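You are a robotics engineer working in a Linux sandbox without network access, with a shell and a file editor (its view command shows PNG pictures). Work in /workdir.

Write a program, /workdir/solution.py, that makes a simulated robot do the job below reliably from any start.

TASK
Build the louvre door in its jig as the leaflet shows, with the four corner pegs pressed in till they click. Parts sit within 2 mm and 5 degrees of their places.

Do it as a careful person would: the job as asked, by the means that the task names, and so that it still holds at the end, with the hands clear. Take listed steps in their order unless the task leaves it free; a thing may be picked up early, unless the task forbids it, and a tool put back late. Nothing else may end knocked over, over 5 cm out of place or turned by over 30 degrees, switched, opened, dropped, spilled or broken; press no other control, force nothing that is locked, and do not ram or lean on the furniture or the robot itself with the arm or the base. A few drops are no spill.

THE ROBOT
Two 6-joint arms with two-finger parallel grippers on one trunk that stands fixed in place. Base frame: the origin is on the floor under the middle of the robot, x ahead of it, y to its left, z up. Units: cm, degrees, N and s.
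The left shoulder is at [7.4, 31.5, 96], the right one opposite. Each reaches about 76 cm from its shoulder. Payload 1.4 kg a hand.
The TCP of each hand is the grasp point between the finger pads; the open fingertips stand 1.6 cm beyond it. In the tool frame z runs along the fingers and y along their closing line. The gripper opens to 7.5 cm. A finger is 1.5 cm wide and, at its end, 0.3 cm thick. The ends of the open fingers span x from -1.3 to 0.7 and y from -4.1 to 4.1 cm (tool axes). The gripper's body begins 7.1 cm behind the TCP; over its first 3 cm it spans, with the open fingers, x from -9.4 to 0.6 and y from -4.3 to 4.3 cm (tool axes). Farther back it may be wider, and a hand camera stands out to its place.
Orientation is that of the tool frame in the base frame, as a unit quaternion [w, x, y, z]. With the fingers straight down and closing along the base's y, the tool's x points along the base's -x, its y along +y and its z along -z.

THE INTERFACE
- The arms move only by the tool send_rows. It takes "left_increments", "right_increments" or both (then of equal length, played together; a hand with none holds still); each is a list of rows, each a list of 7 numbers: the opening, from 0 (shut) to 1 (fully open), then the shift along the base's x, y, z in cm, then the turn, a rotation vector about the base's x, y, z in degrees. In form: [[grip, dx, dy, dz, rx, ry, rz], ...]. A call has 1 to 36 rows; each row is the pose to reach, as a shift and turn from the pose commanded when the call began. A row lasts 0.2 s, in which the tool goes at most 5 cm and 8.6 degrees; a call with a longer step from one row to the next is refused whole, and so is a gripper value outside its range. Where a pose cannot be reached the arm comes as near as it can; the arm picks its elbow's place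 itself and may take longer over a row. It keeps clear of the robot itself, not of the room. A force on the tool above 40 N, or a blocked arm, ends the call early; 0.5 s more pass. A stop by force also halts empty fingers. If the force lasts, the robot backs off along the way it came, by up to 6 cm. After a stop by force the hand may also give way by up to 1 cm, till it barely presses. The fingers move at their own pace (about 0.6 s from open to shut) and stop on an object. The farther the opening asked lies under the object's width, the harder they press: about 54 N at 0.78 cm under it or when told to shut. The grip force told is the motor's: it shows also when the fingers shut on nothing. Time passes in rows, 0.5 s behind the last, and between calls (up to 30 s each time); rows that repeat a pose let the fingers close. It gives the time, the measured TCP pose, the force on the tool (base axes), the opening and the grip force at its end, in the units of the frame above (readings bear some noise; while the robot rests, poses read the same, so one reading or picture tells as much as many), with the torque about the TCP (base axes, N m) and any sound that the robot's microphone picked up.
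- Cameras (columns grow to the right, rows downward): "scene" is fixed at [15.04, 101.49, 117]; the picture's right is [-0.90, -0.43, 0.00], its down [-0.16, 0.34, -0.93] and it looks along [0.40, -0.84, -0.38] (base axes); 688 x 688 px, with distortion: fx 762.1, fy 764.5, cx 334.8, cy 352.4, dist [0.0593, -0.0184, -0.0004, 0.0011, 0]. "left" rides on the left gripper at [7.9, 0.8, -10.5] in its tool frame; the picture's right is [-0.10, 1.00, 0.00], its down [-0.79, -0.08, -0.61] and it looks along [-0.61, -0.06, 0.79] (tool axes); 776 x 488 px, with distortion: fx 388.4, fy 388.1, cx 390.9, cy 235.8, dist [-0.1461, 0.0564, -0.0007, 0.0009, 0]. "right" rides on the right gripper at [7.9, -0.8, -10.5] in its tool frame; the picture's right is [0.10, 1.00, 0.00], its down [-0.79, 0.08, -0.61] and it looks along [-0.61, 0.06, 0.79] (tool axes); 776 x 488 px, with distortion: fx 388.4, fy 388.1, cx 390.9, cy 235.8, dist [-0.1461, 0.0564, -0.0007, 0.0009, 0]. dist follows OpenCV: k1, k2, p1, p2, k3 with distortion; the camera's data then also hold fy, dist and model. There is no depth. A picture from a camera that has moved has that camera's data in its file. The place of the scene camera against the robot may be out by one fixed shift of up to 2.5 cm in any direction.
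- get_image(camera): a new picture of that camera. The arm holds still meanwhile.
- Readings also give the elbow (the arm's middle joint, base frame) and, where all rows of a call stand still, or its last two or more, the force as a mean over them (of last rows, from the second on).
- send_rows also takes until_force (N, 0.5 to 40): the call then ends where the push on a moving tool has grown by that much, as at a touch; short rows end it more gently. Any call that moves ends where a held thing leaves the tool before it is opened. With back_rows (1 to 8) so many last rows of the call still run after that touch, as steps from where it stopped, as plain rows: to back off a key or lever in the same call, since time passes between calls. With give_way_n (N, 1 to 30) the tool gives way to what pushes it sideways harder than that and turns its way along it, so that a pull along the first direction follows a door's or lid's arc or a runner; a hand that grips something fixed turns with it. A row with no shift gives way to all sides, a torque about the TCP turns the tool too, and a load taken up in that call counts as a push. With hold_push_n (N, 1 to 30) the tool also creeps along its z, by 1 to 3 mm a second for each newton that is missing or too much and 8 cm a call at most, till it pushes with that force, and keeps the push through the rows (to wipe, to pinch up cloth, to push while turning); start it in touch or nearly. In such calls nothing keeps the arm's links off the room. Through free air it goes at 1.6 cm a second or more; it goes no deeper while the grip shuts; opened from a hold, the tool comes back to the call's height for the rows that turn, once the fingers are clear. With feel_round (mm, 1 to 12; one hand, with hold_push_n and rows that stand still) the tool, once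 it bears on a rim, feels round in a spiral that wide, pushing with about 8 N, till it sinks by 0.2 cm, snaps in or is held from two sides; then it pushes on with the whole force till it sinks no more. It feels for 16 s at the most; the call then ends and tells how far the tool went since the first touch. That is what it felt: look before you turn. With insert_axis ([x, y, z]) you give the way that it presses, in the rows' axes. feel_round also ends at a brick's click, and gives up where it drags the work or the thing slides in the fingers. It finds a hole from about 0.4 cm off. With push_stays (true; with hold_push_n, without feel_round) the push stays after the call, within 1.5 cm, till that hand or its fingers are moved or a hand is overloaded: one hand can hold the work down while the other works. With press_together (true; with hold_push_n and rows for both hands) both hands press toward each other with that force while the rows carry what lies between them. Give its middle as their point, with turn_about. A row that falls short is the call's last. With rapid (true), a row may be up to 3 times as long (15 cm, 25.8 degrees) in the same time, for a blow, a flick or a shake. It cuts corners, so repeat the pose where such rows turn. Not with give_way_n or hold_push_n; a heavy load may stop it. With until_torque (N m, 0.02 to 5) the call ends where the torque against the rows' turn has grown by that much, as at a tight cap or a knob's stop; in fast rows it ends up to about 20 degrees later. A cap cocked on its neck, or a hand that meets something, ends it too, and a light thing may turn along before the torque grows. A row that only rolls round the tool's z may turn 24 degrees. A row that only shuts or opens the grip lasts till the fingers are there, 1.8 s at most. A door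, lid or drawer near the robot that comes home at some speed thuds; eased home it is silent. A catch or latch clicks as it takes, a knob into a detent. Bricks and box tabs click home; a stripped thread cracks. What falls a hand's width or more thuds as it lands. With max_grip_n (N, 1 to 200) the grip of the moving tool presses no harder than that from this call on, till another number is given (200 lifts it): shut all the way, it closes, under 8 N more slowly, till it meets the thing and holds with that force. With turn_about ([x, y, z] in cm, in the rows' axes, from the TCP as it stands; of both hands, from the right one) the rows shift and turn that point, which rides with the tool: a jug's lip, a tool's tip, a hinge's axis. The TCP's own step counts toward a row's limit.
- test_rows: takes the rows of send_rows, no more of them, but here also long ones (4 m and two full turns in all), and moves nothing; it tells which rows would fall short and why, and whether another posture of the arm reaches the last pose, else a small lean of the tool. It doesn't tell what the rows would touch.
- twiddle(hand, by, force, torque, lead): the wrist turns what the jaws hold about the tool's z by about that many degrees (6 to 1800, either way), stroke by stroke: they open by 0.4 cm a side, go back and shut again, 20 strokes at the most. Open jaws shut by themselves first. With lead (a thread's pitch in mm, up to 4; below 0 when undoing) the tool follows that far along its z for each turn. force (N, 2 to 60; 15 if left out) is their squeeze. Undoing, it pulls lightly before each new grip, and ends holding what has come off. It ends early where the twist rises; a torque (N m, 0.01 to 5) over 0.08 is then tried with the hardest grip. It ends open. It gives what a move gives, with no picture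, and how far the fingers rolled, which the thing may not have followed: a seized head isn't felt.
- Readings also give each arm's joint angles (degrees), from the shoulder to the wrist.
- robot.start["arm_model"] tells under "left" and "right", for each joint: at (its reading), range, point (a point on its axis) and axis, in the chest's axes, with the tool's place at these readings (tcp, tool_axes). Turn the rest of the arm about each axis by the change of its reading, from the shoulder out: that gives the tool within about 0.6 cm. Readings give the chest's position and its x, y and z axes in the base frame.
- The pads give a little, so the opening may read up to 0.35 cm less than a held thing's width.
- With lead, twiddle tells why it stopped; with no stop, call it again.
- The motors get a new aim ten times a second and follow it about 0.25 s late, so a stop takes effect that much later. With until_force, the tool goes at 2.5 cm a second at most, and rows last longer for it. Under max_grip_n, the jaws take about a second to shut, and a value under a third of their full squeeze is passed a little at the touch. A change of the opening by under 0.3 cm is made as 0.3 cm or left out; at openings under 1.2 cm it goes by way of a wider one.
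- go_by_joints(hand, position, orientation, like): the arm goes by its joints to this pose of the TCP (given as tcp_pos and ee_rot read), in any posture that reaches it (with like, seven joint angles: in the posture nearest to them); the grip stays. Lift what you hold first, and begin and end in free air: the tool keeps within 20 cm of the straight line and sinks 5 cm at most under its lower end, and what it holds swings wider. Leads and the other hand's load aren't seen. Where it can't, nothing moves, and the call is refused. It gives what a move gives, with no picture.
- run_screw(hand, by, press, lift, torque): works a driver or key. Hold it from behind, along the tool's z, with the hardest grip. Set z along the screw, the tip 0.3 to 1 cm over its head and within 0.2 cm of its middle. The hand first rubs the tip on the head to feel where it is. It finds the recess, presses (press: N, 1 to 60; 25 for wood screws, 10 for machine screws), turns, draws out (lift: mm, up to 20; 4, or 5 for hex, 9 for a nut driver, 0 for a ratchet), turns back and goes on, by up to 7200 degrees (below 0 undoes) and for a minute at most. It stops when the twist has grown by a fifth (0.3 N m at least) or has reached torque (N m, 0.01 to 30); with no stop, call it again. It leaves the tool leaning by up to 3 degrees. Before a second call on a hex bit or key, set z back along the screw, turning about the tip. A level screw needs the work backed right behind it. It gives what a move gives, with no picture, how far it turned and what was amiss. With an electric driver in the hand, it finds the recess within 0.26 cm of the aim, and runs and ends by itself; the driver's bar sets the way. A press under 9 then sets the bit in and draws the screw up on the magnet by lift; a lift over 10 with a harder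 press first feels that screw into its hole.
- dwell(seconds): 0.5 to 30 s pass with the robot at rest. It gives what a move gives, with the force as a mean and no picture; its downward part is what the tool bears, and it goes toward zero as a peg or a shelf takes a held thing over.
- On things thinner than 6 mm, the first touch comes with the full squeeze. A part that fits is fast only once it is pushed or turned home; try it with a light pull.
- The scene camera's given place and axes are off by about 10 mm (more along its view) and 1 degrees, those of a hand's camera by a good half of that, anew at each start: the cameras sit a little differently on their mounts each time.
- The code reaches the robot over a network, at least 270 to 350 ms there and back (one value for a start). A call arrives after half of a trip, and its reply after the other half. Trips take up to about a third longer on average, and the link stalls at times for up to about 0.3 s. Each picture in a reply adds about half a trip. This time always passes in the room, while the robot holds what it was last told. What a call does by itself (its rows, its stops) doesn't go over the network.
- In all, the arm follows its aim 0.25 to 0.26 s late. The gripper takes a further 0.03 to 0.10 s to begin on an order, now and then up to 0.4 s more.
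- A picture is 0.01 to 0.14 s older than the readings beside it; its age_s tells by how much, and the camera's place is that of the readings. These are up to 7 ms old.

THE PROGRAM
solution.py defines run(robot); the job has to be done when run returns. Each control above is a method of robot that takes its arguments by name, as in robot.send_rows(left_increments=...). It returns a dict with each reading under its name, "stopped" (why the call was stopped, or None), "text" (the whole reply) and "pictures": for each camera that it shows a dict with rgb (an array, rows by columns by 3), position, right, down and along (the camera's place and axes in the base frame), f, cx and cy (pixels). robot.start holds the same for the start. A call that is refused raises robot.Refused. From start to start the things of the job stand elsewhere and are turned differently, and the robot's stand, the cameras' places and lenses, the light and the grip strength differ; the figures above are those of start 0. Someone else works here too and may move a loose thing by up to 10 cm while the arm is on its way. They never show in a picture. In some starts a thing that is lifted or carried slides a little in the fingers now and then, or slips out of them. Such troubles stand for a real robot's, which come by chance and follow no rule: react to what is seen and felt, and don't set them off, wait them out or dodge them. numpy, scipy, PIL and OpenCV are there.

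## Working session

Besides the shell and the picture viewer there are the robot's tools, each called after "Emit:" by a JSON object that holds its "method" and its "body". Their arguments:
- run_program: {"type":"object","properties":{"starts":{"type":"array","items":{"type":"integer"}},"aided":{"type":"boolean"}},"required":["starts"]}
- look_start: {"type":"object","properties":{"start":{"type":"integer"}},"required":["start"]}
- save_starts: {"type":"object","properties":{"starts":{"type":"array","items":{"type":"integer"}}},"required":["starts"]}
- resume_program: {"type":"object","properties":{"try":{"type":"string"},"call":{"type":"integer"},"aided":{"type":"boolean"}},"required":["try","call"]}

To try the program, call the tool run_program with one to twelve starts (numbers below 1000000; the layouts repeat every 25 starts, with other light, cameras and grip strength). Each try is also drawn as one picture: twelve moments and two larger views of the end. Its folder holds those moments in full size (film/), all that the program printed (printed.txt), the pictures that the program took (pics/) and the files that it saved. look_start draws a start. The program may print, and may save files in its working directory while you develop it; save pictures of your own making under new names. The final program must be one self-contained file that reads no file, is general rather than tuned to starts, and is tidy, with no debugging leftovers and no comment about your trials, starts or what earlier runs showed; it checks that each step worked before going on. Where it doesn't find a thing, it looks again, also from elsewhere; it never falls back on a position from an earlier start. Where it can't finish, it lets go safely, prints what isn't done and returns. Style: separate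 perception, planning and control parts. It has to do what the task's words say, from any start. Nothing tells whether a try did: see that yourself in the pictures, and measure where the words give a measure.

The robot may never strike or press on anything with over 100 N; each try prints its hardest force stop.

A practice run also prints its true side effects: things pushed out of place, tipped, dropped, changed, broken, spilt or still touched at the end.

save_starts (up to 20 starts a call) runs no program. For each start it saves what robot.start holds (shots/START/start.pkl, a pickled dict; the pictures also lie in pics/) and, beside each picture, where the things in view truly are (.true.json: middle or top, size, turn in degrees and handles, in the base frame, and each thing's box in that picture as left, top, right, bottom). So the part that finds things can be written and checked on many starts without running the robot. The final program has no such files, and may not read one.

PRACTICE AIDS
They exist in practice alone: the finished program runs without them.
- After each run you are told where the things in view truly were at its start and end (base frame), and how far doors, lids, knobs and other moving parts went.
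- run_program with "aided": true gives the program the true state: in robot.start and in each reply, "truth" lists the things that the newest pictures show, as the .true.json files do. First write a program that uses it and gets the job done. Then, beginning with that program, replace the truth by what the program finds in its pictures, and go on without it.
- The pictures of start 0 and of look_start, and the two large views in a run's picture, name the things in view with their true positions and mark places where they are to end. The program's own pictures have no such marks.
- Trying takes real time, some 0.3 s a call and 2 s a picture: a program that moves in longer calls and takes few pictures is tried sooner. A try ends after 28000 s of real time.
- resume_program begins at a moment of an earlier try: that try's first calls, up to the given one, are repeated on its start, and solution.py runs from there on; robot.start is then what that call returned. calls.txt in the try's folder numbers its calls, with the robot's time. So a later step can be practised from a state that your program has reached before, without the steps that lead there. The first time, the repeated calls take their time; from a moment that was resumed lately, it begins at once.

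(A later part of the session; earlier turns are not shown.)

```bash
cd /workdir && cat src/d_perception.py src/e_parts.py
```

```text
# ======================================================================================
# Perception: pictures and the fitting of shapes to their edges
# ======================================================================================

ANGLE_BINS = 12
BENCH_AREA = (6, -78), (82, 82)


def picture_pose(picture):
    left, _, right = np.linalg.svd(np.array([picture["right"], picture["down"], picture["along"]]).T)
    return pose(picture["position"], left @ right)


def sample(image, pixels):
    """Bilinear values of an image at pixels given as rows x columns x 2."""
    pixels = pixels.astype(np.float32)
    return cv2.remap(image, pixels[..., 0], pixels[..., 1], cv2.INTER_LINEAR, borderMode=cv2.BORDER_REPLICATE)


def edge_distances(slope_x, slope_y, strength):
    """For each edge direction, every pixel's distance from the nearest such edge, in quarters of a pixel."""
    channel = (slope_x ** 2 + slope_y ** 2).argmax(2)[..., None]
    dx, dy = (np.take_along_axis(slope, channel, 2)[..., 0] for slope in (slope_x, slope_y))
    edges = cv2.Canny((dx * 16).astype(np.int16), (dy * 16).astype(np.int16), 8 * strength, 16 * strength,
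                      L2gradient=True) > 0
    angle = np.arctan2(dy, dx) % np.pi * (ANGLE_BINS / np.pi)
    half = ANGLE_BINS / 2
    gaps = ((~edges | (np.abs((angle - k + half) % ANGLE_BINS - half) > 1)).astype(np.uint8) for k in range(ANGLE_BINS))
    return np.stack([cv2.convertScaleAbs(cv2.distanceTransform(gap, cv2.DIST_L2, 3), alpha=4) for gap in gaps])


def without_cast(image):
    """The picture with colours such that the gripper's body, at its lower edge, has its usual warm black."""
    body = np.median(image[400:440, 230:540].reshape(-1, 3), 0) + 1
    gains = np.clip(np.array([1.16, 1, 0.86]) * body[1] / body, 0.75, 1.3).astype(np.float32)
    return (255 - 255 * (1 - image.clip(0, 255) / 255) ** gains).astype(np.uint8)


def angle_bin(along):
    return np.round(np.arctan2(along[..., 0], -along[..., 1]) % np.pi * (ANGLE_BINS / np.pi)).astype(int) % ANGLE_BINS


class View:
    """One picture of a hand camera, with the camera's pose and the part that the gripper leaves free."""

    def __init__(self, picture, tool, mount, opening=None, hand=None, reading=None):
        self.picture, self.rgb = picture, picture["rgb"]
        self.height, self.width = self.rgb.shape[:2]
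        self.focal = np.array([picture["f"], picture["fy"]])
        self.centre = np.array([picture["cx"], picture["cy"]])
        self.dist = np.array(picture["dist"], float)
        self.tool, self.mount, self.hand, self.reading = tool, mount, hand, reading
        smooth = cv2.GaussianBlur(self.rgb.astype(np.float32), (0, 0), 0.7)
        self.slope_x = cv2.Sobel(smooth, -1, 1, 0, ksize=3) / 8
        self.slope_y = cv2.Sobel(smooth, -1, 0, 1, ksize=3) / 8
        self.balanced = without_cast(smooth)
        self.free = self.clear_of_gripper(opening)
        self.doubt = self._distances = None

    @property
    def camera(self):
        return self.tool @ self.mount

    def in_common(self, other):
        """This picture with only the edges that the other one shows, too: those of what rides with the camera."""
        view = copy.copy(self)
        weaker = (other.slope_x ** 2 + other.slope_y ** 2 - self.slope_x ** 2 - self.slope_y ** 2).sum(2, keepdims=True) < 0
        view.slope_x, view.slope_y = np.where(weaker, other.slope_x, self.slope_x), np.where(weaker, other.slope_y, self.slope_y)
        view._distances = None
        return view

    def edge_distance(self, bins, rows, columns):
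        if self._distances is None:
            grain = np.median(np.abs(self.slope_x).max(2))
            self._distances = edge_distances(self.slope_x, self.slope_y, np.clip(4.5 * grain, 3.0, 6.0))
        return self._distances[bins, rows, columns] / 4

    def clear_of_gripper(self, opening):
        covered = np.zeros((self.height, self.width), np.uint8)
        for piece in gripper_pieces(opening) if opening is not None else ():
            pixels = self.project(apply(inverse(self.mount), piece))
            cv2.fillConvexPoly(covered, cv2.convexHull(pixels.round().astype(np.int32)), 1)
        covered[[0, -1]] = covered[:, [0, -1]] = 1
        return cv2.dilate(covered, np.ones((7, 7))) == 0

    def project(self, points):
        """Pixels of points given in the camera's frame."""
        depth = np.maximum(points[..., 2], 0.5)
        x, y = points[..., 0] / depth, points[..., 1] / depth
        k1, k2, p1, p2, k3 = self.dist
        r = np.minimum(x * x + y * y, 2.5)
        gain = 1 + r * (k1 + r * (k2 + r * k3))
        return np.stack([x * gain + 2 * p1 * x * y + p2 * (r + 2 * x * x),
                         y * gain + p1 * (r + 2 * y * y) + 2 * p2 * x * y], -1) * self.focal + self.centre

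    def pixels(self, points):
        """Pixels of points given in the base frame."""
        return self.project(apply(inverse(self.camera), points))

    def indices(self, pixels):
        return (pixels[..., 1].round().clip(0, self.height - 1).astype(int),
                pixels[..., 0].round().clip(0, self.width - 1).astype(int))

    def shows(self, points):
        return self.free[self.indices(self.pixels(points))] & (apply(inverse(self.camera), points)[..., 2] > 3)

    def colours(self, points):
        return self.balanced[self.indices(self.pixels(points))].astype(float)


class Sighting:
    """A shape's pose as fitted in one picture."""

    def __init__(self, place, information, cov, seen, hits):
        self.pose, self.information, self.cov = place, information, cov
        self.seen, self.hits = seen, hits
        self.count = int(hits.sum())
        self.share = self.count / max(len(seen), 1)

    @property
    def merit(self):
        return self.count - 0.6 * (len(self.seen) - self.count)


def visible_edges(view, shape, place, others):
    """The shape's edge samples that nothing hides, with their pixels and their directions in the picture."""
    to_camera = inverse(view.camera) @ place
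    eye = inverse(to_camera)[:3, 3]
    points, tangents = shape.edges(eye)
    inside = apply(to_camera, points)
    pixels = view.project(inside)
    along = view.project(apply(to_camera, points + 0.02 * tangents)) - pixels
    length = np.linalg.norm(along, axis=1)
    seen = np.flatnonzero((inside[:, 2] > 3) & (length * inside[:, 2] > 0.005 * view.focal[0]))
    blocks = shape.blocks if others is None else shape.blocks + others.moved(inverse(place))
    seen = seen[~blocks.hide(points[seen], eye)]
    return seen, points[seen], pixels[seen], along[seen] / length[seen, None]


def search_pose(view, shape, place, cov, others=None, rounds=10, tries=300):
    """Annealed random search for the pose at which the shape's edges lie on edges of the picture."""
    _, points, pixels, along = visible_edges(view, shape, place, others)
    keep = np.flatnonzero((np.abs(pixels - view.centre) < view.centre + 40).all(1))
    keep = RANDOM.permutation(keep)[:220]
    if len(keep) < 8:
        return place
    points, bins = points[keep], angle_bin(along[keep])
    to_camera, stiffness = inverse(view.camera) @ place, np.linalg.inv(cov)
    mean, scatter, blur = np.zeros(6), cov, None
    for step in range(rounds):
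        twists = RANDOM.multivariate_normal(mean, scatter, tries * (4 if step == 0 else 1))
        twists[0] = mean
        turns = Rotation.from_rotvec(np.radians(twists[:, 3:])).as_matrix()
        pixels = view.project(apply(to_camera, points @ turns.transpose(0, 2, 1) + twists[:, None, :3]))
        blur = np.clip(np.median(pixels.std(0)) / 3, 1.5, 8) if blur is None else max(1.2, 0.8 * blur)
        rows, columns = view.indices(pixels)
        match = 1 / (1 + (view.edge_distance(bins, rows, columns) / blur) ** 2) - 0.45
        score = (match * view.free[rows, columns]).sum(1) - 0.5 * ((twists @ stiffness) * twists).sum(1)
        best = twists[np.argsort(-score)[:tries // 10]]
        mean, scatter = best[:8].mean(0), 1.1 * np.cov(best.T) + 1e-4 * cov
    return place @ from_twist(best[0])


def edge_peaks(view, pixels, along, reach):
    """Offsets and strengths of the picture's edges across each sample."""
    normals = np.c_[-along[:, 1], along[:, 0]]
    steps = np.arange(-reach - 1, reach + 2.0)
    lines = pixels[:, None] + steps[None, :, None] * normals[:, None]
    dx, dy = (sum(sample(slope, lines + aside * along[:, None]) for aside in (-1.5, 0, 1.5)) / 3
              for slope in (view.slope_x, view.slope_y))
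    across = np.linalg.norm(dx * normals[:, :1, None] + dy * normals[:, 1:, None], axis=2)
    askew = np.linalg.norm(dx * along[:, :1, None] + dy * along[:, 1:, None], axis=2)[:, 1:-1]
    before, here, after = across[:, :-2], across[:, 1:-1], across[:, 2:]
    peak = (here > before) & (here >= after) & (here > 3) & (askew < 0.45 * here)
    offsets = steps[1:-1] + np.where(peak, 0.5 * (before - after) / np.minimum(before - 2 * here + after, -1e-6), 0)
    return normals, offsets, np.where(peak, here, 0)


def refine_pose(view, shape, place, guess, cov, others=None, reaches=(4, 3)):
    """Robust least squares on the edges near the shape's outline, held to the guess by its covariance."""
    stiffness, to_view = np.linalg.inv(cov), inverse(view.camera)
    nudges = [from_twist(step) for step in np.eye(6) * 0.01]
    for reach in reaches:
        seen, points, pixels, along = visible_edges(view, shape, place, others)
        free = view.free[view.indices(pixels)]
        seen, points, pixels, along = seen[free], points[free], pixels[free], along[free]
        if len(seen) < 6:
            return Sighting(place, np.zeros((6, 6)), cov, seen, np.zeros(len(seen), bool))
        normals, offsets, strengths = edge_peaks(view, pixels, along, reach)
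        rows = np.arange(len(seen))

        def across(at):
            return ((view.project(apply(to_view @ at, points)) - pixels) * normals).sum(1)

        slopes = np.stack([across(place @ nudge) for nudge in nudges], 1) / 0.01
        for width in np.maximum(reach * np.array([0.6, 0.45, 0.35, 0.28, 0.25]), 0.7):
            now = across(place)
            appeal = np.sqrt(strengths) * np.exp(-0.5 * ((offsets - now[:, None]) / (1.5 * width)) ** 2)
            chosen = appeal.argmax(1)
            found, miss = appeal[rows, chosen] > 1e-3, offsets[rows, chosen] - now
            weights = found / (1 + (miss / width) ** 2) ** 2
            information = slopes.T @ (slopes * weights[:, None])
            pull = slopes.T @ (weights * miss) - stiffness @ to_twist(inverse(guess) @ place)
            place = place @ from_twist(np.linalg.solve(information + stiffness, pull))
    return Sighting(place, information, np.linalg.inv(information + stiffness), seen, found & (np.abs(miss) < 1.3))


def locate(view, shape, guess, cov, others=None, searches=2, enough=None):
    """The best fit of a shape near a guess; cov is the guess's covariance in the shape's own frame.

    With `enough`, the search is repeated for a while till the picture shows that share of the edges.
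    """
    def worth(fit):
        away = to_twist(inverse(guess) @ fit.pose)
        return fit.merit - 0.5 * away @ np.linalg.solve(cov, away)

    best = refine_pose(view, shape, guess, guess, cov, others)
    for count in range(searches if enough is None else 8 * searches):
        if count >= searches and best.share > enough:
            break
        start = search_pose(view, shape, guess, cov, others)
        reaches = (4, 3) if count < searches else (12, 8, 5, 3)
        best = max(best, refine_pose(view, shape, start, guess, cov, others, reaches), key=worth)
    return best


def propose(views, half_sizes, has_colour, height):
    """Flat poses, best first, at which a rectangle at this height matches the pictures' edges and colour."""
    length, width = half_sizes
    cell = 0.5 if width > 5 else 0.25 if length > 5 else 0.15
    middles = np.array([view.camera[:2, 3] + 22 * view.camera[:2, 2] for view in views])
    low, high = np.maximum(middles.min(0) - 36, BENCH_AREA[0]), np.minimum(middles.max(0) + 36, BENCH_AREA[1])
    ground = np.stack([*np.meshgrid(*map(np.arange, low, high, (cell, cell)), [height], indexing="ij")], -1)[:, :, 0]
    layers, weights = np.zeros((ANGLE_BINS + 1, *ground.shape[:2]), np.float32), 0.0
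    for view in views:
        pixels, away = view.pixels(ground), np.linalg.norm(ground - view.camera[:3, 3], axis=2)
        weight = view.shows(ground) * ((view.camera[2, 3] - height) / away) ** 2
        rows, columns = view.indices(pixels)
        per_x, per_y = np.gradient(pixels, axis=(0, 1))
        for k, angle in enumerate(np.arange(ANGLE_BINS) * np.pi / ANGLE_BINS):
            gap = view.edge_distance(angle_bin(per_x * np.cos(angle) + per_y * np.sin(angle)), rows, columns)
            layers[k] += weight * (1 / (1 + (gap * away / view.focal[0] / (1.4 * cell)) ** 2) - 0.4)
        layers[-1] += weight * np.where(has_colour(view.balanced[rows, columns].astype(np.float32)), 0.2, -1.0)
        weights = weights + weight
    margin = int(np.hypot(length, width) / cell) + 2
    layers = np.pad((layers / np.maximum(weights, 0.3)).astype(np.float32), ((0, 0), (margin,) * 2, (margin,) * 2))
    outline, inside = rectangle(length, width, 3 * cell)
    best, best_yaw = np.zeros(ground.shape[:2], np.float32), np.zeros(ground.shape[:2])
    for yaw in np.arange(0, 180, 100 * cell / length):
        along = outline.tangents @ rot(z=yaw).T
        bins = np.round(np.arctan2(along[:, 1], along[:, 0]) * ANGLE_BINS / np.pi).astype(int) % ANGLE_BINS
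        places = np.round(np.vstack([outline.points, inside]) @ rot(z=yaw).T / cell).astype(int) + margin
        score = np.zeros_like(best)
        for k, (x, y, _) in zip(np.r_[bins, [-1] * len(inside)], places):
            score += layers[k, x:x + len(best), y:y + best.shape[1]]
        best_yaw[score > best] = yaw
        np.maximum(best, score, out=best)
    best /= 0.6 * len(outline.points) + 0.2 * len(inside)
    while best.max() > 0.15:
        peak = np.unravel_index(best.argmax(), best.shape)
        found = pose(ground[peak], rot(z=best_yaw[peak]))
        best[(np.abs(apply(inverse(found), ground)[..., :2]) < (length, max(width, 0.8))).all(2)] = 0
        yield found


def rectangle(length, width, spacing):
    """The outline of a rectangle with these half sizes, and some points within it."""
    outline = Shape()
    for e in BOTH:
        outline.line((-length, e * width, 0), (length, e * width, 0), max(7, int(1.3 * length / spacing)))
        outline.line((e * length, -width, 0), (e * length, width, 0), max(3, int(1.3 * width / spacing)))
    along = np.linspace(-0.85, 0.85, max(6, int(length / spacing)))
    return outline, np.c_[along * length, np.resize([0.45, -0.45], len(along)) * width, 0 * along]


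# ======================================================================================
# The parts and their seats
# ======================================================================================

def is_jig_green(rgb):
    return (rgb[..., 1] > rgb[..., 0] - 4) & (rgb[..., 1] > 60)


def is_pale_wood(rgb):
    return (rgb[..., 0] > 110) & (rgb[..., 1] > 0.68 * rgb[..., 0])


def is_brown_wood(rgb):
    return (rgb[..., 0] > 40) & (rgb[..., 1] < 0.86 * rgb[..., 0]) & (rgb[..., 2] > 0.25 * rgb[..., 0])


def is_any_wood(rgb):
    return is_pale_wood(rgb) | is_brown_wood(rgb)


def is_jig_or_door(rgb):
    return is_jig_green(rgb) | is_any_wood(rgb)


def is_dark_wood(rgb):
    return (rgb[..., 0] < 210) & (rgb[..., 1] < 0.74 * rgb[..., 0]) & (rgb[..., 2] > 0.2 * rgb[..., 0])


@dataclasses.dataclass(eq=False)
class Kind:
    """A sort of part."""

    name: str
    count: int
    shape: Shape
    size: tuple             # half sizes
    has_colour: object
    symmetries: list        # the turns that leave it as it is
    askew: tuple            # how far it may be off a level rest: height, roll, pitch
    least_share: float      # of its edges that the pictures must show
    grip_depth: float = 0   # of the fingertips under its top
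    grip_offset: float = 0  # from its middle toward the camera, so that an end is in view

    @property
    def corners(self):
        return np.array(list(itertools.product(BOTH, BOTH, BOTH))) * self.size

    def coloured(self, view, place, others):
        """The share of the points on the part's top that have its colour."""
        length, width, _ = np.minimum(self.size, 9)
        along = np.linspace(-0.8, 0.8, 12) * length
        points = apply(place, np.c_[along, np.resize([0.3, -0.3], 12) * width, 0 * along])
        points[:, 2] += 0.85 / np.max(np.abs(place[2, :3]) / self.size) if self is not PEG else 0.15
        points = points[view.shows(points) & ~others.hide(points, view.camera[:3, 3])]
        return min(1.0, self.has_colour(view.colours(points)).mean() / 0.8) if len(points) else 1.0


AS_IT_IS, END_FOR_END = [np.eye(4)], [np.eye(4), turn(z=180)]
ANY_WAY = END_FOR_END + [turn(x=180), turn(y=180)]
ROUND = [end @ turn(x=angle) for end in END_FOR_END for angle in range(0, 360, 10)]

LEFT_STILE = Kind("left stile", 1, stile_shape(1), (14.5, 1.8, 1.4), is_pale_wood, AS_IT_IS, (0.25, 2, 2), 0.7, 1.7, 2.5)
RIGHT_STILE = Kind("right stile", 1, stile_shape(-1), (14.5, 1.8, 1.4), is_pale_wood, AS_IT_IS, (0.25, 2, 2), 0.7, 1.7, 2.5)
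RAIL = Kind("rail", 2, rail_shape(), (11.5, 1.8, 1.4), is_pale_wood, END_FOR_END, (0.25, 2, 2), 0.7, 1.7, 4.5)
PEG = Kind("peg", 4, PegShape(), (1.5, 0.49, 0.49), is_dark_wood, ROUND, (0.35, 0.01, 7), 0.48, 0.95, 0.0)
SLAT = Kind("slat", 10, slat_shape(), (8.65, 0.31, 1.3), is_pale_wood, ANY_WAY, (0.25, 3, 1), 0.55, 1.2, 3.0)
STRIP = Kind("cover strip", 2, strip_shape(), (10.8, 1.7, 0.42), is_brown_wood, END_FOR_END, (0.4, 8, 3), 0.6, 0.75, 4.5)
TRAY = Kind("tray", 1, tray_shape(), (9.5, 1.18, 0.5), is_any_wood, AS_IT_IS, (0.2, 0.5, 0.5), 0.55)


class Part:
    """A loose part: its pose in the base frame, how sure that is, and how well the pictures bore it out."""

    def __init__(self, kind, place, cov):
        self.kind, self.pose, self.cov = kind, place, cov
        self.hits = self.seen = self.looks = 0

    @property
    def blocks(self):
        return self.kind.shape.blocks.moved(self.pose)

    @property
    def spine(self):
        return apply(self.pose, np.outer(np.linspace(-0.9, 0.9, 9), (self.kind.size[0], 0, 0)))

    @property
    def share(self):
        return self.hits / max(self.seen, 1)

    @property
    def merit(self):
        return self.hits - 0.8 * (self.seen - self.hits)

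    def overlaps(self, other):
        """Whether this is only another reading of the other part, at much the same place."""
        lifts = np.outer(np.arange(-2, 2.1, 0.5), (0, 0, 1))
        body = Blocks([other.pose], [other.kind.size])
        return np.mean(np.min([body.distance(self.spine + lift) for lift in lifts], 0) < 0.3) > 0.3


# How a part is led into its seat: one end goes in first and finds its stop, then the rest follows.
# Each station gives the shift along and across the part, the height, the dip of the first end, and the roll.
LEAD_IN = {
    "stile": [(-0.45, -0.4, 2.4, 3.2, 0), (-0.45, -0.4, 1.05, 3.2, 0), (0.6, -0.4, 1.0, 3.2, 0),
              (0.55, -0.4, 0.35, 0, 0), (0.3, 0.7, 0.3, 0, 0), (0.1, 0.6, -0.6, 0, 0), (0, 0.3, -0.8, 0, 0)],
    "rail": [(-0.35, -0.5, 2.7, 4, 8), (-0.35, -0.5, 1.45, 4, 8), (0.7, -0.5, 1.35, 4, 8), (0.7, -0.5, 0.8, 0, 8),
             (0.4, 0.5, 0.6, 0, 2), (0.2, 0.4, -0.6, 0, 0), (-0.2, 0, -1.2, 0, -1), (0, 0, -1.2, 0, 0)],
    "peg": [(-0.45, 0, 1.5, 20, 0), (-0.45, 0, 0.2, 20, 0), (0.4, 0, 0.1, 20, 0), (0.3, 0, -0.1, 10, 0),
            (0.2, 0, -0.3, 0, 0), (0, 0, -0.8, 0, 0)],
    "slat": [(-0.3, 0, 4.0, 4, 0), (-0.3, 0, 2.7, 4, 0), (0.45, 0, 2.7, 4, 0),
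             (0.45, 0, 1.7, 0, 0), (0, 0, 1.0, 0, 0), (0, 0, -0.6, 0, 0)],
    "strip": [(0, -0.4, 1.9, 0, 18), (0, -0.4, 0.55, 0, 18), (0, 0.4, 0.45, 0, 18), (0, 0.3, 0.2, 0, 9),
              (0, 0.15, -0.1, 0, 0), (0, 0, -1.0, 0, 0)],
}


class Seat:
    """A part's place in the jig's frame, with the parts that guide it there and the side on which it has a stop."""

    def __init__(self, name, kind, nominal, lead_in, guides=(), stop_side=1):
        self.name, self.kind, self.nominal = name, kind, nominal
        self.lead_in, self.guides, self.stop_side = lead_in, guides, stop_side
        self.taken, self.done = None, False

    def stations(self, tool):
        """The tool's poses on the way in, for a tool that has this pose once the part is home."""
        if self.kind is PEG:
            lean = tool[:3, 2] + 0.1 * tool[:3, 0]
            foot = shift(*self.pose[:3, 3] - (0, 0, PegShape.HALF)) @ turn(z=np.degrees(np.arctan2(lean[1], lean[0])))
        else:
            foot = self.pose @ shift(z=self.kind.shape.points[:, 2].min())
        return np.array([foot @ shift(along, self.stop_side * across, height) @ turn(y=dip) @ turn(x=-self.stop_side * roll)
                         for along, across, height, dip, roll in self.lead_in]) @ inverse(foot) @ tool

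    @property
    def pose(self):
        """Where the part belongs, given where its guides have come to lie."""
        moves = [to_twist(inverse(self.nominal) @ level(guide.taken @ inverse(guide.nominal), 0) @ self.nominal)
                 for guide in self.guides]
        return self.nominal @ from_twist(np.mean(moves, 0)) if moves else self.nominal

    @property
    def way_out(self):
        return UP if self.kind is PEG else self.pose[:3, 2]

    def height_of(self, place):
        """How far a part with this pose stands out of the seat; being aside counts, too."""
        home = self.turned_like(self.pose, place)
        marks = np.outer(BOTH, (1.5, 0, 0)) if self.kind is PEG else self.kind.corners
        offsets = apply(place, marks) - apply(home, marks)
        heights = offsets @ self.way_out
        return max(heights.max(), np.linalg.norm(offsets - np.outer(heights, self.way_out), axis=1).max() - 0.35)

    def note(self, place):
        """A part with this pose has been seen to sit here."""
        place = self.turned_like(place, self.nominal)
        self.taken = place if self.kind in (PEG, SLAT) else level(place, self.nominal[2, 3])

    def turned_like(self, seat_pose, place):
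        """The one among the equal poses in this seat that is nearest to the given pose."""
        return max((seat_pose @ symmetry for symmetry in self.kind.symmetries),
                   key=lambda option: np.sum(option[:3, :3] * place[:3, :3]))


def leaflet_steps():
    """The seats, step by step."""
    sides, ends = {"left": 1, "right": -1}, {"far": 1, "near": -1}
    stiles = [Seat(f"{side} stile", kind, shift(0, 9.7 * sides[side], 1.4), LEAD_IN["stile"], (), sides[side])
              for side, kind in zip(sides, (LEFT_STILE, RIGHT_STILE))]
    rails = [Seat(f"{end} rail", RAIL, shift(12.7 * ends[end], 0, 1.4) @ turn(z=90), LEAD_IN["rail"], stiles, ends[end])
             for end in ends]
    pegs = [Seat(f"{end} {side} peg", PEG, shift(12.7 * ends[end], 9.7 * sides[side], 3.6) @ turn(y=90), LEAD_IN["peg"], [rail])
            for end, rail in zip(ends, rails) for side in sides]
    slats = [Seat(f"slat {k + 1}", SLAT, shift(9 - 2 * k, 0, 1.65) @ turn(y=-SLANT) @ turn(z=90), LEAD_IN["slat"], stiles)
             for k in range(SLAT.count)]
    strips = [Seat(f"{side} cover strip", STRIP, shift(0, 9.7 * sides[side], DOOR_TOP + 0.42), LEAD_IN["strip"], [stile])
              for side, stile in zip(sides, stiles)]
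    return stiles, rails, pegs, slats, strips
```

```bash
cd /workdir && cat src/e_scene.py
```

```text
# ======================================================================================
# Perception: the jig and the parts on the bench
# ======================================================================================

JIG = jig_shape()
CHEST = Blocks.box((-15, -43.8, 79), (16.3, 43.8, 85.2))
ARM_NOISE = spread(0.08, 0.08, 0.08, 0.15, 0.15, 0.15)
PLAY = spread(0.03, 0.03, 0.01, 0.05, 0.03, 0.15)


class Scene:
    """What is known about the bench."""

    def __init__(self, calibration):
        self.calibration, self.parts, self.steps = calibration, [], leaflet_steps()
        self.load = None
        self.fixtures = CHEST + Blocks.box((0, -120, 60), (120, 120, BENCH))
        self.red_at_foot = 0.0

    @property
    def jig(self):
        return self.calibration.jig()

    @property
    def seats(self):
        return list(itertools.chain(*self.steps))

    def door(self, without=None):
        """The jig with the parts in it as one shape."""
        shape = Shape()
        shape.include(JIG, np.eye(4))
        for seat in self.seats:
            if seat.taken is not None and seat is not without:
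                shape.include(seat.kind.shape, seat.taken)
        return shape

    def keep_off_leaflet(self):
        """The leaflet leans back on a stand behind the jig."""
        foot = shift(self.jig[0, 3] + 19.5, self.jig[1, 3], BENCH) @ turn(y=24)
        self.fixtures += Blocks.box((0, -22, -1), (12, 22, 32), foot)

    def loose(self, *without):
        return sum((part.blocks for part in self.parts if part not in without), Blocks())

    def obstacles(self, *without):
        return self.fixtures + self.door().blocks.moved(self.jig) + self.loose(*without)

    def known(self, kind):
        return [part for part in self.parts if part.kind is kind]

    def missing(self, kind):
        return kind.count - len(self.known(kind)) - sum(seat.kind is kind and seat.taken is not None for seat in self.seats)

    def arm_doubt(self, view, place):
        """Covariance of a pose in a picture that stems from the arm, as a twist about that pose."""
        if view.doubt is None:
            view.doubt = self.calibration.tool_spread(view.hand, backward(view.hand, view.reading)) + 2 * ARM_NOISE
        return carry_spread(view.doubt, inverse(place) @ view.tool)

    # ---- the jig

    def find_jig(self, view, expected=()):
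        """Search the whole picture for the jig."""
        self.calibration.hold_jig()
        colour = is_jig_green if self.steps[0][0].taken is None else is_jig_or_door
        guesses = [guess @ turn(z=90 * round((heading(self.jig) - heading(guess)) / 90))
                   for guess in itertools.islice(propose([view], (16.1, 13.3), colour, JIG_FLOOR), 3)]
        fits = [locate(view, self.door(), guess, self.arm_doubt(view, guess) + spread(2.5, 2.5, 0.1, 0.1, 0.1, 5),
                       self.hiding(view), searches=3, enough=0.76) for guess in [*guesses, *expected]]
        LOG("    find jig", [(fit.count, round(fit.share, 2), fit.pose[:2, 3].round(1).tolist()) for fit in fits])  # dev
        fits = [fit for fit in fits if fit.share > 0.6 and fit.count > 90]
        if not fits:
            return None
        fit = max(fits, key=lambda fit: fit.merit)
        self.calibration.forget_jig(fit.pose)
        return self.learn(view, fit)

    def hiding(self, view):
        """What may hide the door in this picture."""
        load = self.load
        held = load.part.kind.shape.blocks.moved(view.tool @ load.held) if load and load.hand == view.hand else Blocks()
        return held + self.loose() + CHEST

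    def sight_jig(self, view, least_share=0.5):
        """The jig's pose as this picture shows it, or None."""
        self.calibration.loosen_jig(0.04, 0.08)
        fit = locate(view, self.door(), self.jig, self.arm_doubt(view, self.jig), self.hiding(view), enough=0.72)
        LOG(f"    door v{view.number} n={fit.count} s={fit.share:.2f}", to_twist(inverse(view.tool) @ self.jig @ inverse(fit.pose) @ view.tool))  # dev
        if fit.share < least_share or fit.count < 30:
            return None
        return self.learn(view, fit)

    def learn(self, view, fit):
        tool_in_jig = inverse(fit.pose) @ view.tool
        cov = carry_spread(2 * np.linalg.inv(fit.information + 0.1 * np.eye(6)), inverse(tool_in_jig)) + ARM_NOISE
        self.calibration.learn(view.hand, backward(view.hand, view.reading), tool_in_jig, cov)
        view.tool = self.calibration.truly(view.hand, view.reading)
        return view.tool @ inverse(tool_in_jig)

    def weigh_corners(self, view, jig):
        """Gather evidence on which end of the jig has the red corners."""
        for end, side in itertools.product(BOTH, BOTH):
            points = apply(jig, [(end * 15.3, side * y, 1.0) for y in (9.5, 10.3, 11.0)]
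                           + [(end * x, side * 12.3, 1.0) for x in (12.5, 13.3, 14.0)])
            red, green, _ = view.colours(points[view.shows(points)]).T
            self.red_at_foot -= end * np.sum((red - green) / (red + green + 1) - 0.2)

    def sight_seated(self, view, jig, seat, guess, cov):
        """Fit a part that lies in the jig; the poses are in the jig's frame."""
        fit = locate(view, seat.kind.shape, jig @ guess, cov, self.hiding(view) + self.door(seat).blocks.moved(jig))
        fit.pose = inverse(jig) @ fit.pose
        return fit

    def sight_in_seat(self, view, seat):
        """The fit of the part that was put into this seat, or None."""
        jig, kind = self.sight_jig(view), seat.kind
        if jig is None:
            return None
        covs = [spread(0.8, 0.08, 0.08, 0.01, 2, 2)] if kind is PEG else \
            [spread(0.12, 0.1, 0.15, 1, 0.6, 0.5), spread(0.5, 0.4, 0.8, 5, 3, 2)]
        fits = [self.sight_seated(view, jig, seat, seat.taken, cov) for cov in covs]
        fit = fits[0] if fits[0].merit > 0.8 * fits[-1].merit else fits[-1]
        return fit if fit.share > kind.least_share and fit.count > 12 else None

    def sight_guides(self, view, jig, seat):
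        """The parts that lead another one in have some play in the jig."""
        for guide in seat.guides:
            fit = self.sight_seated(view, jig, guide, guide.taken, PLAY)
            if fit.share > 0.6:
                guide.taken = level(fit.pose, guide.nominal[2, 3])

    # ---- loose parts

    def follow(self, part, views, others):
        """Correct a part's pose by each picture that shows it; gives its pose as the last of them shows it."""
        def cover(view):
            return (view.shows(part.spine) / np.linalg.norm(part.spine - view.camera[:3, 3], axis=1)).mean()

        shown = None
        for view in sorted((view for view in views if cover(view) > 0.003), key=cover, reverse=True)[:4]:
            total = part.cov + self.arm_doubt(view, part.pose)
            fit = locate(view, part.kind.shape, part.pose, total, others, searches=1 + 2 * (len(views) == 1))
            move = to_twist(inverse(part.pose) @ fit.pose)
            coloured = part.kind.coloured(view, fit.pose, others)
            part.hits += coloured * fit.count - move @ np.linalg.solve(total, move)
            part.seen += len(fit.seen)
            if coloured * fit.share > 0.4 and fit.count > 12:
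                gain, shown = part.cov @ np.linalg.inv(total), fit
                part.pose = part.pose @ from_twist(gain @ move)
                part.cov, part.looks = part.cov - gain @ (total - fit.cov) @ gain.T, part.looks + 1
            elif part.seen > 100 and part.share < 0.3:
                break
        return shown

    def candidates(self, views, kinds, rolls, heights, count, one_by_one):
        """Parts of these like kinds, rolled about their length by one of these angles, that the pictures may show."""
        first, others = kinds[0], self.obstacles()
        length, width, depth = np.take(first.size, [0, 2, 1] if rolls[0] % 180 else [0, 1, 2])
        cov = spread(0.1 * length + 0.3, 0.3, *first.askew, 1 + 10 / length)
        clear = []
        for height, group in itertools.product(heights, [[view] for view in views] if one_by_one else [views]):
            tops = (top for top in propose(group, (min(length, 11.2), width), first.has_colour, height)
                    if others.distance(top[None, :3, 3])[0] > 0.2 + 0.6 * (first is SLAT))
            for top in itertools.islice(tops, count):
                tries = [Part(kind, top @ shift(z=-depth) @ turn(z=yaw) @ turn(x=roll), carry_spread(cov, turn(x=-roll)))
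                         for kind in kinds for roll in rolls for yaw in ((0,) if kind.symmetries[1:] else (0, 180))]
                if not any(map(tries[0].overlaps, clear)):
                    for part in tries:
                        self.follow(part, views, others)
                    best = max(tries, key=lambda part: part.merit)
                    if best.share > first.least_share + 0.15 and best.looks >= 2:
                        clear.append(best)
                    yield best

    def likely(self, views, kinds, rolls, heights, one_by_one):
        """The candidates for the missing parts of these kinds, best first, as long as any is missing."""
        missing = sum(map(self.missing, kinds))
        found = self.candidates(views, kinds, rolls, heights, missing + 3, one_by_one) if missing else ()
        for part in sorted(found, key=lambda part: -part.merit):
            if self.missing(part.kind) > 0 and not any(part.overlaps(other) for other in self.parts):
                yield part

    def add(self, part):
        """Note a loose part; it cannot be inside what it lies on."""
        up = np.abs(part.pose[2, :3])
        depth = PegShape.RADIUS if part.kind is PEG and up[0] < 0.7 else np.min(part.kind.size / np.maximum(up, 1e-6))
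        below = part.pose[:3, 3] - np.outer(np.arange(0, depth, 0.02), UP)
        part.pose = shift(z=0.02 * np.sum(self.obstacles().distance(below) < 0)) @ part.pose
        self.parts.append(part)
        LOG(f"  found {part.kind.name} {part.pose[:3, 3]} yaw {heading(part.pose):.0f} tilt {tilt(part.pose):.0f} share {part.share:.2f}")  # dev

    def discover(self, views, kinds, rolls, heights):
        """Note the parts of these kinds that are still missing and that the pictures show."""
        for one_by_one in (False, True):
            for part in self.likely(views, kinds, rolls, heights, one_by_one):
                if part.share > part.kind.least_share and part.looks >= 2:
                    self.add(part)

    def discover_stray(self, views, kind):
        """Look for a part of this kind on any of the things that it may have come to lie on."""
        before = len(self.parts)
        for roll in (0,) if kind is PEG else (0, 90, 180, 270)[:2 if kind is SLAT else 4]:
            thickness = 2 * kind.size[1 if roll % 180 else 2]
            for support in (TRAY_TOP, BENCH, JIG_FLOOR + PANEL, JIG_FLOOR + DOOR_TOP, 77.7, 76.0):
                self.discover(views, (kind,), (roll,), (support + thickness - 0.5 * (kind is PEG),))
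                if len(self.parts) > before:
                    return True
        return False

    # ---- the part in the hand

    def sight_load(self, view):
        """Correct the held part's pose in the tool frame; tells whether it has slid in the fingers."""
        kind, held = self.load.part.kind, self.load.held
        steady, slid = (locate(view, kind.shape, view.tool @ held, carry_spread(cov, inverse(held) @ shift(z=1.0)), enough=0.5)
                        for cov in (spread(0.16, 0.04, 0.1, 0.5, 0.6, 0.5), spread(0.5, 0.04, 0.5, 0.7, 7, 0.7)))
        fit = slid if slid.merit > steady.merit + 5 + 0.1 * slid.count else steady
        LOG(f"    held v{view.number} n={fit.count} s={fit.share:.2f} gain {slid.merit - steady.merit:.0f}", to_twist(inverse(held) @ inverse(view.tool) @ fit.pose), "SLID" * (fit is slid))  # dev
        if fit.share > 0.4:
            self.load.held = inverse(view.tool) @ fit.pose
        return fit is slid
```

```bash
cd /workdir && cat src/f_planning.py
```

```text
# ======================================================================================
# Planning: clearances, routes, viewpoints
# ======================================================================================

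FINGERTIPS = shift(z=FINGER_TIP)
UNDER_CHEST = CHEST + CHEST.moved(shift(z=-4.5))


def pointing(yaw=0.0, pitch=0.0, roll=0.0):
    """Fingers down with the camera on the -x side; a positive pitch lowers the camera's side."""
    return turn(z=yaw) @ turn(x=roll) @ turn(y=180 - pitch)


@functools.cache
def gripper_cloud(opening):
    """Balls that cover the gripper, its camera and the wrist: x, y, z and radius, in the tool frame."""
    balls = []
    along, rear, thick = np.array(FINGER_SECTIONS)[::-1].T
    for z in (1.6, 1.1, 0.6, 0.0, -0.6, -1.2, -2, -3, -4, -5, -6.1):
        back, out = np.interp(z, along, rear), np.interp(z, along, thick)
        balls += [(x, side * (opening / 2 + y), z, 0.05 * (FINGER_TIP - z))
                  for x in np.linspace(back, FINGER_FRONT, 4) for y in (0, out) for side in BOTH]
    balls += [(x, y, z, 0.7) for x in (0.4, -3, -6, -9.2) for y in (-4.2, 0, 4.2) for z in (-7.2, -10)]
    balls += [(-4.4, 0, -13, 3.6), (-4.4, 0, -17, 5.5), (1, 0, -12, 1.0), (4.5, 0, -11.5, 1.2), (8.3, 0, -11, 2.1)]
    return np.array(balls)


def clearance(tool, opening, obstacles, load=None):
    """The least gap between the obstacles and the gripper, or the points that it carries."""
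    balls = gripper_cloud(round(opening, 1))
    if load is not None:
        balls = np.vstack([balls, np.c_[load, np.zeros(len(load))]])
    return (obstacles.near(tool[:3, 3], 26).distance(apply(tool, balls[:, :3])) - balls[:, 3]).min()


def working_gap(scene, hand, tool, opening, obstacles):
    """The clearance at a pose that is come to from above; the robot keeps off its chest by what its motors read."""
    gap = clearance(tool, opening, obstacles)
    if gap > 0 and clearance(tool, opening, UNDER_CHEST) < 4:
        return min(gap, clearance(scene.calibration.as_read(hand, tool), opening, UNDER_CHEST) - 0.8)
    return gap


def joint_path(hand, stations, step=3.5, swing=6.0):
    """Tool poses, one to a row, that pass through these joint angles."""
    path = []
    for start, end in zip(stations, stations[1:]):
        probes = [forward(hand, joints) for joints in np.linspace(start, end, 7)]
        moves = np.array([to_twist(inverse(a) @ b) for a, b in zip(probes, probes[1:])])
        rows = 6 * max(np.linalg.norm(moves[:, :3], axis=1).max() / step,
                       np.linalg.norm(moves[:, 3:], axis=1).max() / swing)
        path += [forward(hand, joints) for joints in np.linspace(start, end, int(rows) + 2)[1:]]
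    return path


def routes(hand, start, end):
    """Ways from one pose to another, from the shortest to the widest."""
    def raised(tool, height, inward):
        joints = backward(hand, shift(z=height) @ tool)
        joints += np.array([0, -1, 1, 0, 0, 0]) * (inward + max(0, 28 - joints[2]) / 2)
        return np.clip(joints, JOINT_LOW + 2, JOINT_HIGH - 2)

    first, last = backward(hand, start), backward(hand, end)
    yield joint_path(hand, [first, last])
    for height, inward in ((2, 0), (4, 0), (7, 0), (5, 6), (10, 0), (10, 10), (14, 20)):
        yield joint_path(hand, [first, raised(start, height, inward), raised(end, height, inward), last])


def viewpoints(target, distance, yaw, pitch=0.0, roll=0.0):
    """Tool poses whose camera sees the target above the fingertips, from the wanted one outward."""
    options = sorted(itertools.product(range(0, -181, -15), BOTH, range(-30, 51, 5), (1, 0.85, 0.7, 1.2)),
                     key=lambda o: (o[0] / 35) ** 2 + ((o[2] - pitch) / 15) ** 2 + ((o[3] - 1) / 0.2) ** 2)
    for aside, side, dip, share in options:
        eye_line = shift(*(share * distance * rot(y=-22) @ (0, 0, -1) - (7.9, 0, -10.5)))
        yield pose(target) @ pointing(yaw + side * aside, dip, roll) @ eye_line


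# ======================================================================================
# Planning: how to take a part so that it can be put where it is wanted
# ======================================================================================

@dataclasses.dataclass
class Plan:
    cost: float
    hand: str
    part: Part
    held: np.ndarray        # the part's pose in the tool frame
    width: float
    opening: float
    roll: float             # of the fingers against the part, as they meet it
    target: np.ndarray = None  # the part's pose in the jig's frame
    seat: Seat = None       # none if the part is only to be laid down
    has_slid: bool = False

    @property
    def points(self):
        return apply(self.held, np.vstack([self.part.kind.corners, self.part.kind.shape.points[::3]]))


def rest_frames(part):
    """Frames in the part whose z points up and whose y crosses it, each with the half width and the half height."""
    length, width, depth = part.kind.size
    if part.kind is not PEG:
        quarter = max(range(4), key=lambda k: (part.pose @ turn(x=90 * k))[2, 2] + 0.3 * (k == 0))
        return [(part.pose @ turn(x=90 * quarter) @ end, *((depth, width) if quarter % 2 else (width, depth)))
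                for end in END_FOR_END]
    if abs(part.pose[2, 0]) > 0.7:
        return [(pose(part.pose[:3, 3], rot(z=yaw)), width, length) for yaw in range(0, 360, 15)]
    lying = part.pose @ turn(x=np.degrees(np.arctan2(-part.pose[2, 1], part.pose[2, 2])))
    return [(lying @ turn(z=yaw), length if yaw % 180 else width, depth) for yaw in range(0, 360, 90)]


def grip_choices(kind, width, height, for_seat):
    """The pitches, the slants (roll and yaw) and the shifts along the part with which it may be met.

    A slat or a peg may be met at a slant; it turns square to the fingers as they shut.
    A lying peg is stood up by taking it with the hand leaning one way, and leaning the hand the other way.
    """
    pitches, square = range(-40, 41, 5), [(0, 0)]
    if kind is not PEG:
        rolls = (0, 10, -10, 20, -20, 27, -27, 33, -33) if width < 0.4 else (0,)
        return pitches, [(roll, 0) for roll in rolls], (0, -1.5, -3, -4.5, 1.2)
    if height > 1:
        return pitches, square, (0,)
    if for_seat:
        return (37, 41, 45) if width < 1 else (), square, (0.45,)
    if width > 1:
        return range(-30, 31, 5), square, (0, 0.35, -0.35)
    return pitches, list(itertools.product((0, 12, -12, 24, -24), (0, 25, -25))), (0, 0.8, -0.8)


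def grips(part, for_seat):
    """Ways to take the part from above.

    Each entry is one pose of the part in the shut fingers, with its width and the ways to come by it: cost, tool pose, roll.
    """
    kind = part.kind
    for frame, width, height in rest_frames(part):
        pitches, slants, changes = grip_choices(kind, width, height, for_seat)
        lowest = max(height - kind.grip_depth, 0.03 - height)
        pivot = frame @ shift(z=0 if kind is PEG else (lowest + height) / 2)
        swings = np.array([pivot @ turn(z=yaw) @ turn(x=roll) @ inverse(pivot) for roll, yaw in slants])
        tips = np.array([(x, y * (width + 0.7), FINGER_TIP, 1) for x in (FINGER_FRONT, FINGER_REAR) for y in BOTH])
        for pitch, change in itertools.product(pitches, changes):
            corner = max(FINGER_FRONT * np.sin(np.radians(pitch)), FINGER_REAR * np.sin(np.radians(pitch)))
            square = frame @ shift(-kind.grip_offset - change, 0, lowest + corner) @ pointing(0, pitch) @ inverse(FINGERTIPS)
            tools = swings @ square
            tools[:, 2, 3] += np.maximum(0, frame[2, 3] - height + 0.03 - (tools[:, 2] @ tips.T).min(1))
            cost = ((pitch + 5) / 20) ** 2 + (change / min(1.5, kind.size[0] / 2.5)) ** 2 + (kind is PEG and width > 1)
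            if kind is PEG and for_seat and height < 1:
                cost = (45 - pitch) / 8
            yield inverse(square) @ part.pose, 2 * width, cost + np.abs(slants) @ (1 / 4, 1 / 6), tools, np.array(slants)[:, 0]


def reach_costs(calibration, hand, tools):
    """The cost of working near the joints' limits at these poses and just above them."""
    room = np.minimum(calibration.room(hand, tools), calibration.room(hand, shift(z=3) @ tools))
    stretch = np.linalg.norm(tools[..., :3, 3] - arm_base(hand), axis=-1) / 300
    return np.where((room > 3) & (tools[..., 2, 2] < -0.5), (np.maximum(14 - room, 0) / 5) ** 2 + stretch, np.inf)


def gap_cost(gap):
    return np.inf if gap < 0.02 else 8 * max(0, 0.45 - gap)


def picks(scene, part, hand, for_seat, obstacles):
    """For each pose of the part in the shut fingers, the best way to come by it; the plans have no target yet."""
    for hold, width, costs, tools, rolls in grips(part, for_seat):
        costs, best = costs + reach_costs(scene.calibration, hand, tools), None
        for k in np.argsort(costs):
            if costs[k] >= (best.cost if best else np.inf):
                break
            gaps = [(working_gap(scene, hand, tools[k], width + 2 * margin, obstacles), margin) for margin in (0.7, 0.5, 0.3)]
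            gap, margin = max(gaps, key=lambda entry: min(entry[0] + 0.1, entry[1]))
            if (cost := costs[k] + gap_cost(gap)) < (best.cost if best else np.inf):
                best = Plan(cost, hand, part, inverse(tools[k]) @ part.pose, width, width + 2 * margin, rolls[k])
        if best:
            yield best, hold


def best_plan(scene, part, targets, extras=0, seat=None, without=()):
    """The best way to move a part to one of these poses in the jig's frame with one grip, or None."""
    obstacles, best = scene.obstacles(part, *without), None
    for hand in HANDS:
        options = list(picks(scene, part, hand, seat is not None, obstacles))
        if not options:
            continue
        places = np.array(targets)[None] @ inverse(np.array([hold for _, hold in options]))[:, None]
        total = reach_costs(scene.calibration, hand, scene.jig @ places) / (2 if seat else 1)
        total += np.array([plan.cost for plan, _ in options])[:, None] + extras
        for k, t in np.transpose(np.unravel_index(np.argsort(total, None)[:3000], total.shape)):
            least, plan = best.cost if best else np.inf, options[k][0]
            if total[k, t] >= least:
                break
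            gap = working_gap(scene, hand, scene.jig @ places[k, t], plan.width + 0.6, obstacles)
            cost = total[k, t] + gap_cost(gap + 0.8 * (part.kind is SLAT))
            if seat and cost < least:
                cost += reach_costs(scene.calibration, hand, scene.jig @ seat.stations(places[k, t])[:2]).max()
            if cost < least:
                best = dataclasses.replace(plan, cost=cost, target=targets[t], seat=seat)
    return best


def plan_to_seat(scene, part, seat, without=()):
    """The camera comes very low when a lying peg is taken for its seat; only over the jig is that known to be safe."""
    risk = 12 * (part.kind is PEG and np.abs(inverse(scene.jig) @ part.pose)[:2, 3].max() > 14)
    return best_plan(scene, part, [seat.pose @ symmetry for symmetry in seat.kind.symmetries], risk, seat, without)


def resting_places(kind):
    """Where a part can be laid down on the jig's panel for a new grip."""
    if kind is PEG:
        return [shift(x, y, PANEL + PegShape.RADIUS) @ turn(z=yaw)
                for x in (-6, -2, 2, 6) for y in (-3.5, 0, 3.5) for yaw in range(0, 180, 30)]
    if kind in (RAIL, LEFT_STILE, RIGHT_STILE):
        return [shift(x, y, PANEL + kind.size[2]) @ end
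                for x in (0, 1.5, -1.5) for y in (0, 3.5, -3.5) for end in END_FOR_END[:3 - len(kind.symmetries)]]
    return []


def ways_on(scene, seat):
    """The poses in which a part for this seat can be laid down, and the cost of the way on from each of them."""
    kind, others = seat.kind, scene.known(seat.kind)
    obstacles, ways = scene.obstacles(*others), []
    for place in resting_places(kind):
        resting = Part(kind, scene.jig @ place, None)
        if obstacles.distance(apply(shift(z=0.5) @ resting.pose, kind.corners)).min() > 0.35 \
                and (plan := plan_to_seat(scene, resting, seat, others)):
            ways += [(place @ same, plan.cost + 1.2) for same in kind.symmetries]
    return zip(*ways) if ways else ((), ())


def plan_next(scene, seat):
    """The cheapest move that brings one of the known parts to this seat, or on its way there."""
    parts = scene.known(seat.kind)
    for pushed_aside in ((), parts) if seat.kind is PEG else ((),):
        plans = [plan for part in parts if (plan := plan_to_seat(scene, part, seat, pushed_aside))]
        if parts and min((plan.cost for plan in plans), default=np.inf) > (6 if seat.kind is PEG else 2):
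            targets, onward = ways_on(scene, seat)
            plans += [plan for part in parts if targets and (plan := best_plan(scene, part, targets, onward, None, pushed_aside))]
        if plans:
            return min(plans, key=lambda plan: plan.cost)
    return None


def centred(kind, held):
    """A part's pose in the tool frame once the fingers have shut on it."""
    across = max(held[:3, :3].T, key=lambda axis: abs(axis[1]))
    if kind is PEG and abs(held[1, 0]) < 0.7:
        across = np.cross(held[:3, 0], np.cross((0, 1, 0), held[:3, 0]))
    swing = Rotation.align_vectors([(0, 1, 0)], [across * np.sign(across[1])])[0].as_matrix()
    square = shift(z=1) @ pose(matrix=swing) @ shift(z=-1) @ held
    return shift(y=-square[1, 3]) @ square


# ======================================================================================
# Planning: pressing, and shifting the jig
# ======================================================================================

def press_poses(scene, point):
    """Hands and tool poses in the jig's frame, best first, whose shut fingertips bear on this point of it."""
    options = list(itertools.product(range(0, 360, 15), range(0, 46, 5)))
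    tools = np.array([shift(*point) @ pointing(yaw, pitch) @ inverse(FINGERTIPS) for yaw, pitch in options])
    costs = [((np.array(options)[:, 1] - 5) / 12) ** 2 + reach_costs(scene.calibration, hand, scene.jig @ tools)
             + reach_costs(scene.calibration, hand, shift(z=-4) @ scene.jig @ tools) for hand in HANDS]
    obstacles = scene.obstacles()
    for h, k in np.transpose(np.unravel_index(np.argsort(costs, None), np.shape(costs))):
        if costs[h][k] < np.inf and working_gap(scene, HANDS[h], shift(z=2) @ scene.jig @ tools[k], 0, obstacles) > 1.2:
            yield HANDS[h], tools[k]


def jig_handles(scene):
    """Where the jig can be held: frames in it whose y crosses the handle at the fingertips, and the handle's width."""
    stiles, rails, _, _, strips = scene.steps
    handles = [(shift(15.19 * end, 9.3 * side, 0.2) @ turn(z=90), 1.19) for end in BOTH for side in BOTH]
    handles += [(seat.taken @ shift(x, 0, 0.2), 3.6) for seat in stiles if seat.taken is not None for x in (-7, 0)]
    handles += [(seat.taken @ shift(z=z), 3.6) for seat in rails if seat.taken is not None for z in (-0.3, 0.5)]
    return [(frame @ end, width) for frame, width in handles for end in END_FOR_END]


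def working_place(scene, first_jig, seat):
    """The nearest place for the jig from which the arms reach all of it, and it can't tip over the bench's edge."""
    x, y = scene.jig[:2, 3]
    nearest = 36.7
    if seat.kind in (SLAT, STRIP) or seat.kind is PEG and (scene.jig @ seat.pose)[0, 3] < x:
        nearest = max([nearest, first_jig[0, 3] - 9] + [tray.pose[0, 3] - 9 for tray in scene.known(TRAY)])
    farthest = min(39.8 + abs(y) / 3, 42.6) if seat.kind not in (SLAT, STRIP) else 44
    square = 180 * round(heading(scene.jig) / 180)
    return shift(max(min(x, farthest), nearest), y, JIG_FLOOR) @ turn(z=square + np.clip(heading(scene.jig) - square, -4, 4))


def jig_miss(place, goal):
    corners = [(16 * end, 13 * side, 0) for end in BOTH for side in BOTH]
    return np.linalg.norm(apply(place, corners) - apply(goal, corners), axis=1).max()


def plan_haul(scene, goal, hands):
    """The stroke that brings the jig nearest to the goal: hand, tool pose in the jig's frame, opening, last tool pose."""
    obstacles, strokes = scene.obstacles(), []
    for (frame, width), pitch, share in itertools.product(jig_handles(scene), (0, -15, 15, 30), (1, 0.55)):
        tool = frame @ shift(z=0.012 * abs(pitch)) @ pointing(0, pitch) @ inverse(FINGERTIPS)
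        start, end = scene.jig @ tool, between(scene.jig, goal, share) @ tool
        lever, way = np.cross((0, 0, 1), (start - scene.jig)[:3, 3]), (end - start)[:3, 3]
        slide = np.linalg.solve(np.eye(3) + np.outer(lever, lever) / 15 ** 2, way)
        yaw = np.degrees(lever @ slide / 15 ** 2)
        miss = jig_miss(shift(*slide) @ scene.jig @ turn(z=yaw), goal)
        strokes += [(miss + abs(pitch) / 40 - frame[2, 3] * (frame[2, 3] < 1.5) / 5
                     + reach_costs(scene.calibration, hand, np.array([start, end])).sum() / 3, hand, tool, width, end)
                    for hand in hands]
    for cost, hand, tool, width, end in sorted(strokes, key=lambda stroke: stroke[0]):
        for margin in (0.6, 0.25):
            if cost < np.inf and working_gap(scene, hand, scene.jig @ tool, width + 2 * margin, obstacles) > 0.05 \
                    and working_gap(scene, hand, end, width + 2 * margin, scene.fixtures) > 0.5:
                return hand, tool, width + 2 * margin, end
    raise Trouble("the jig cannot be held anywhere")
```

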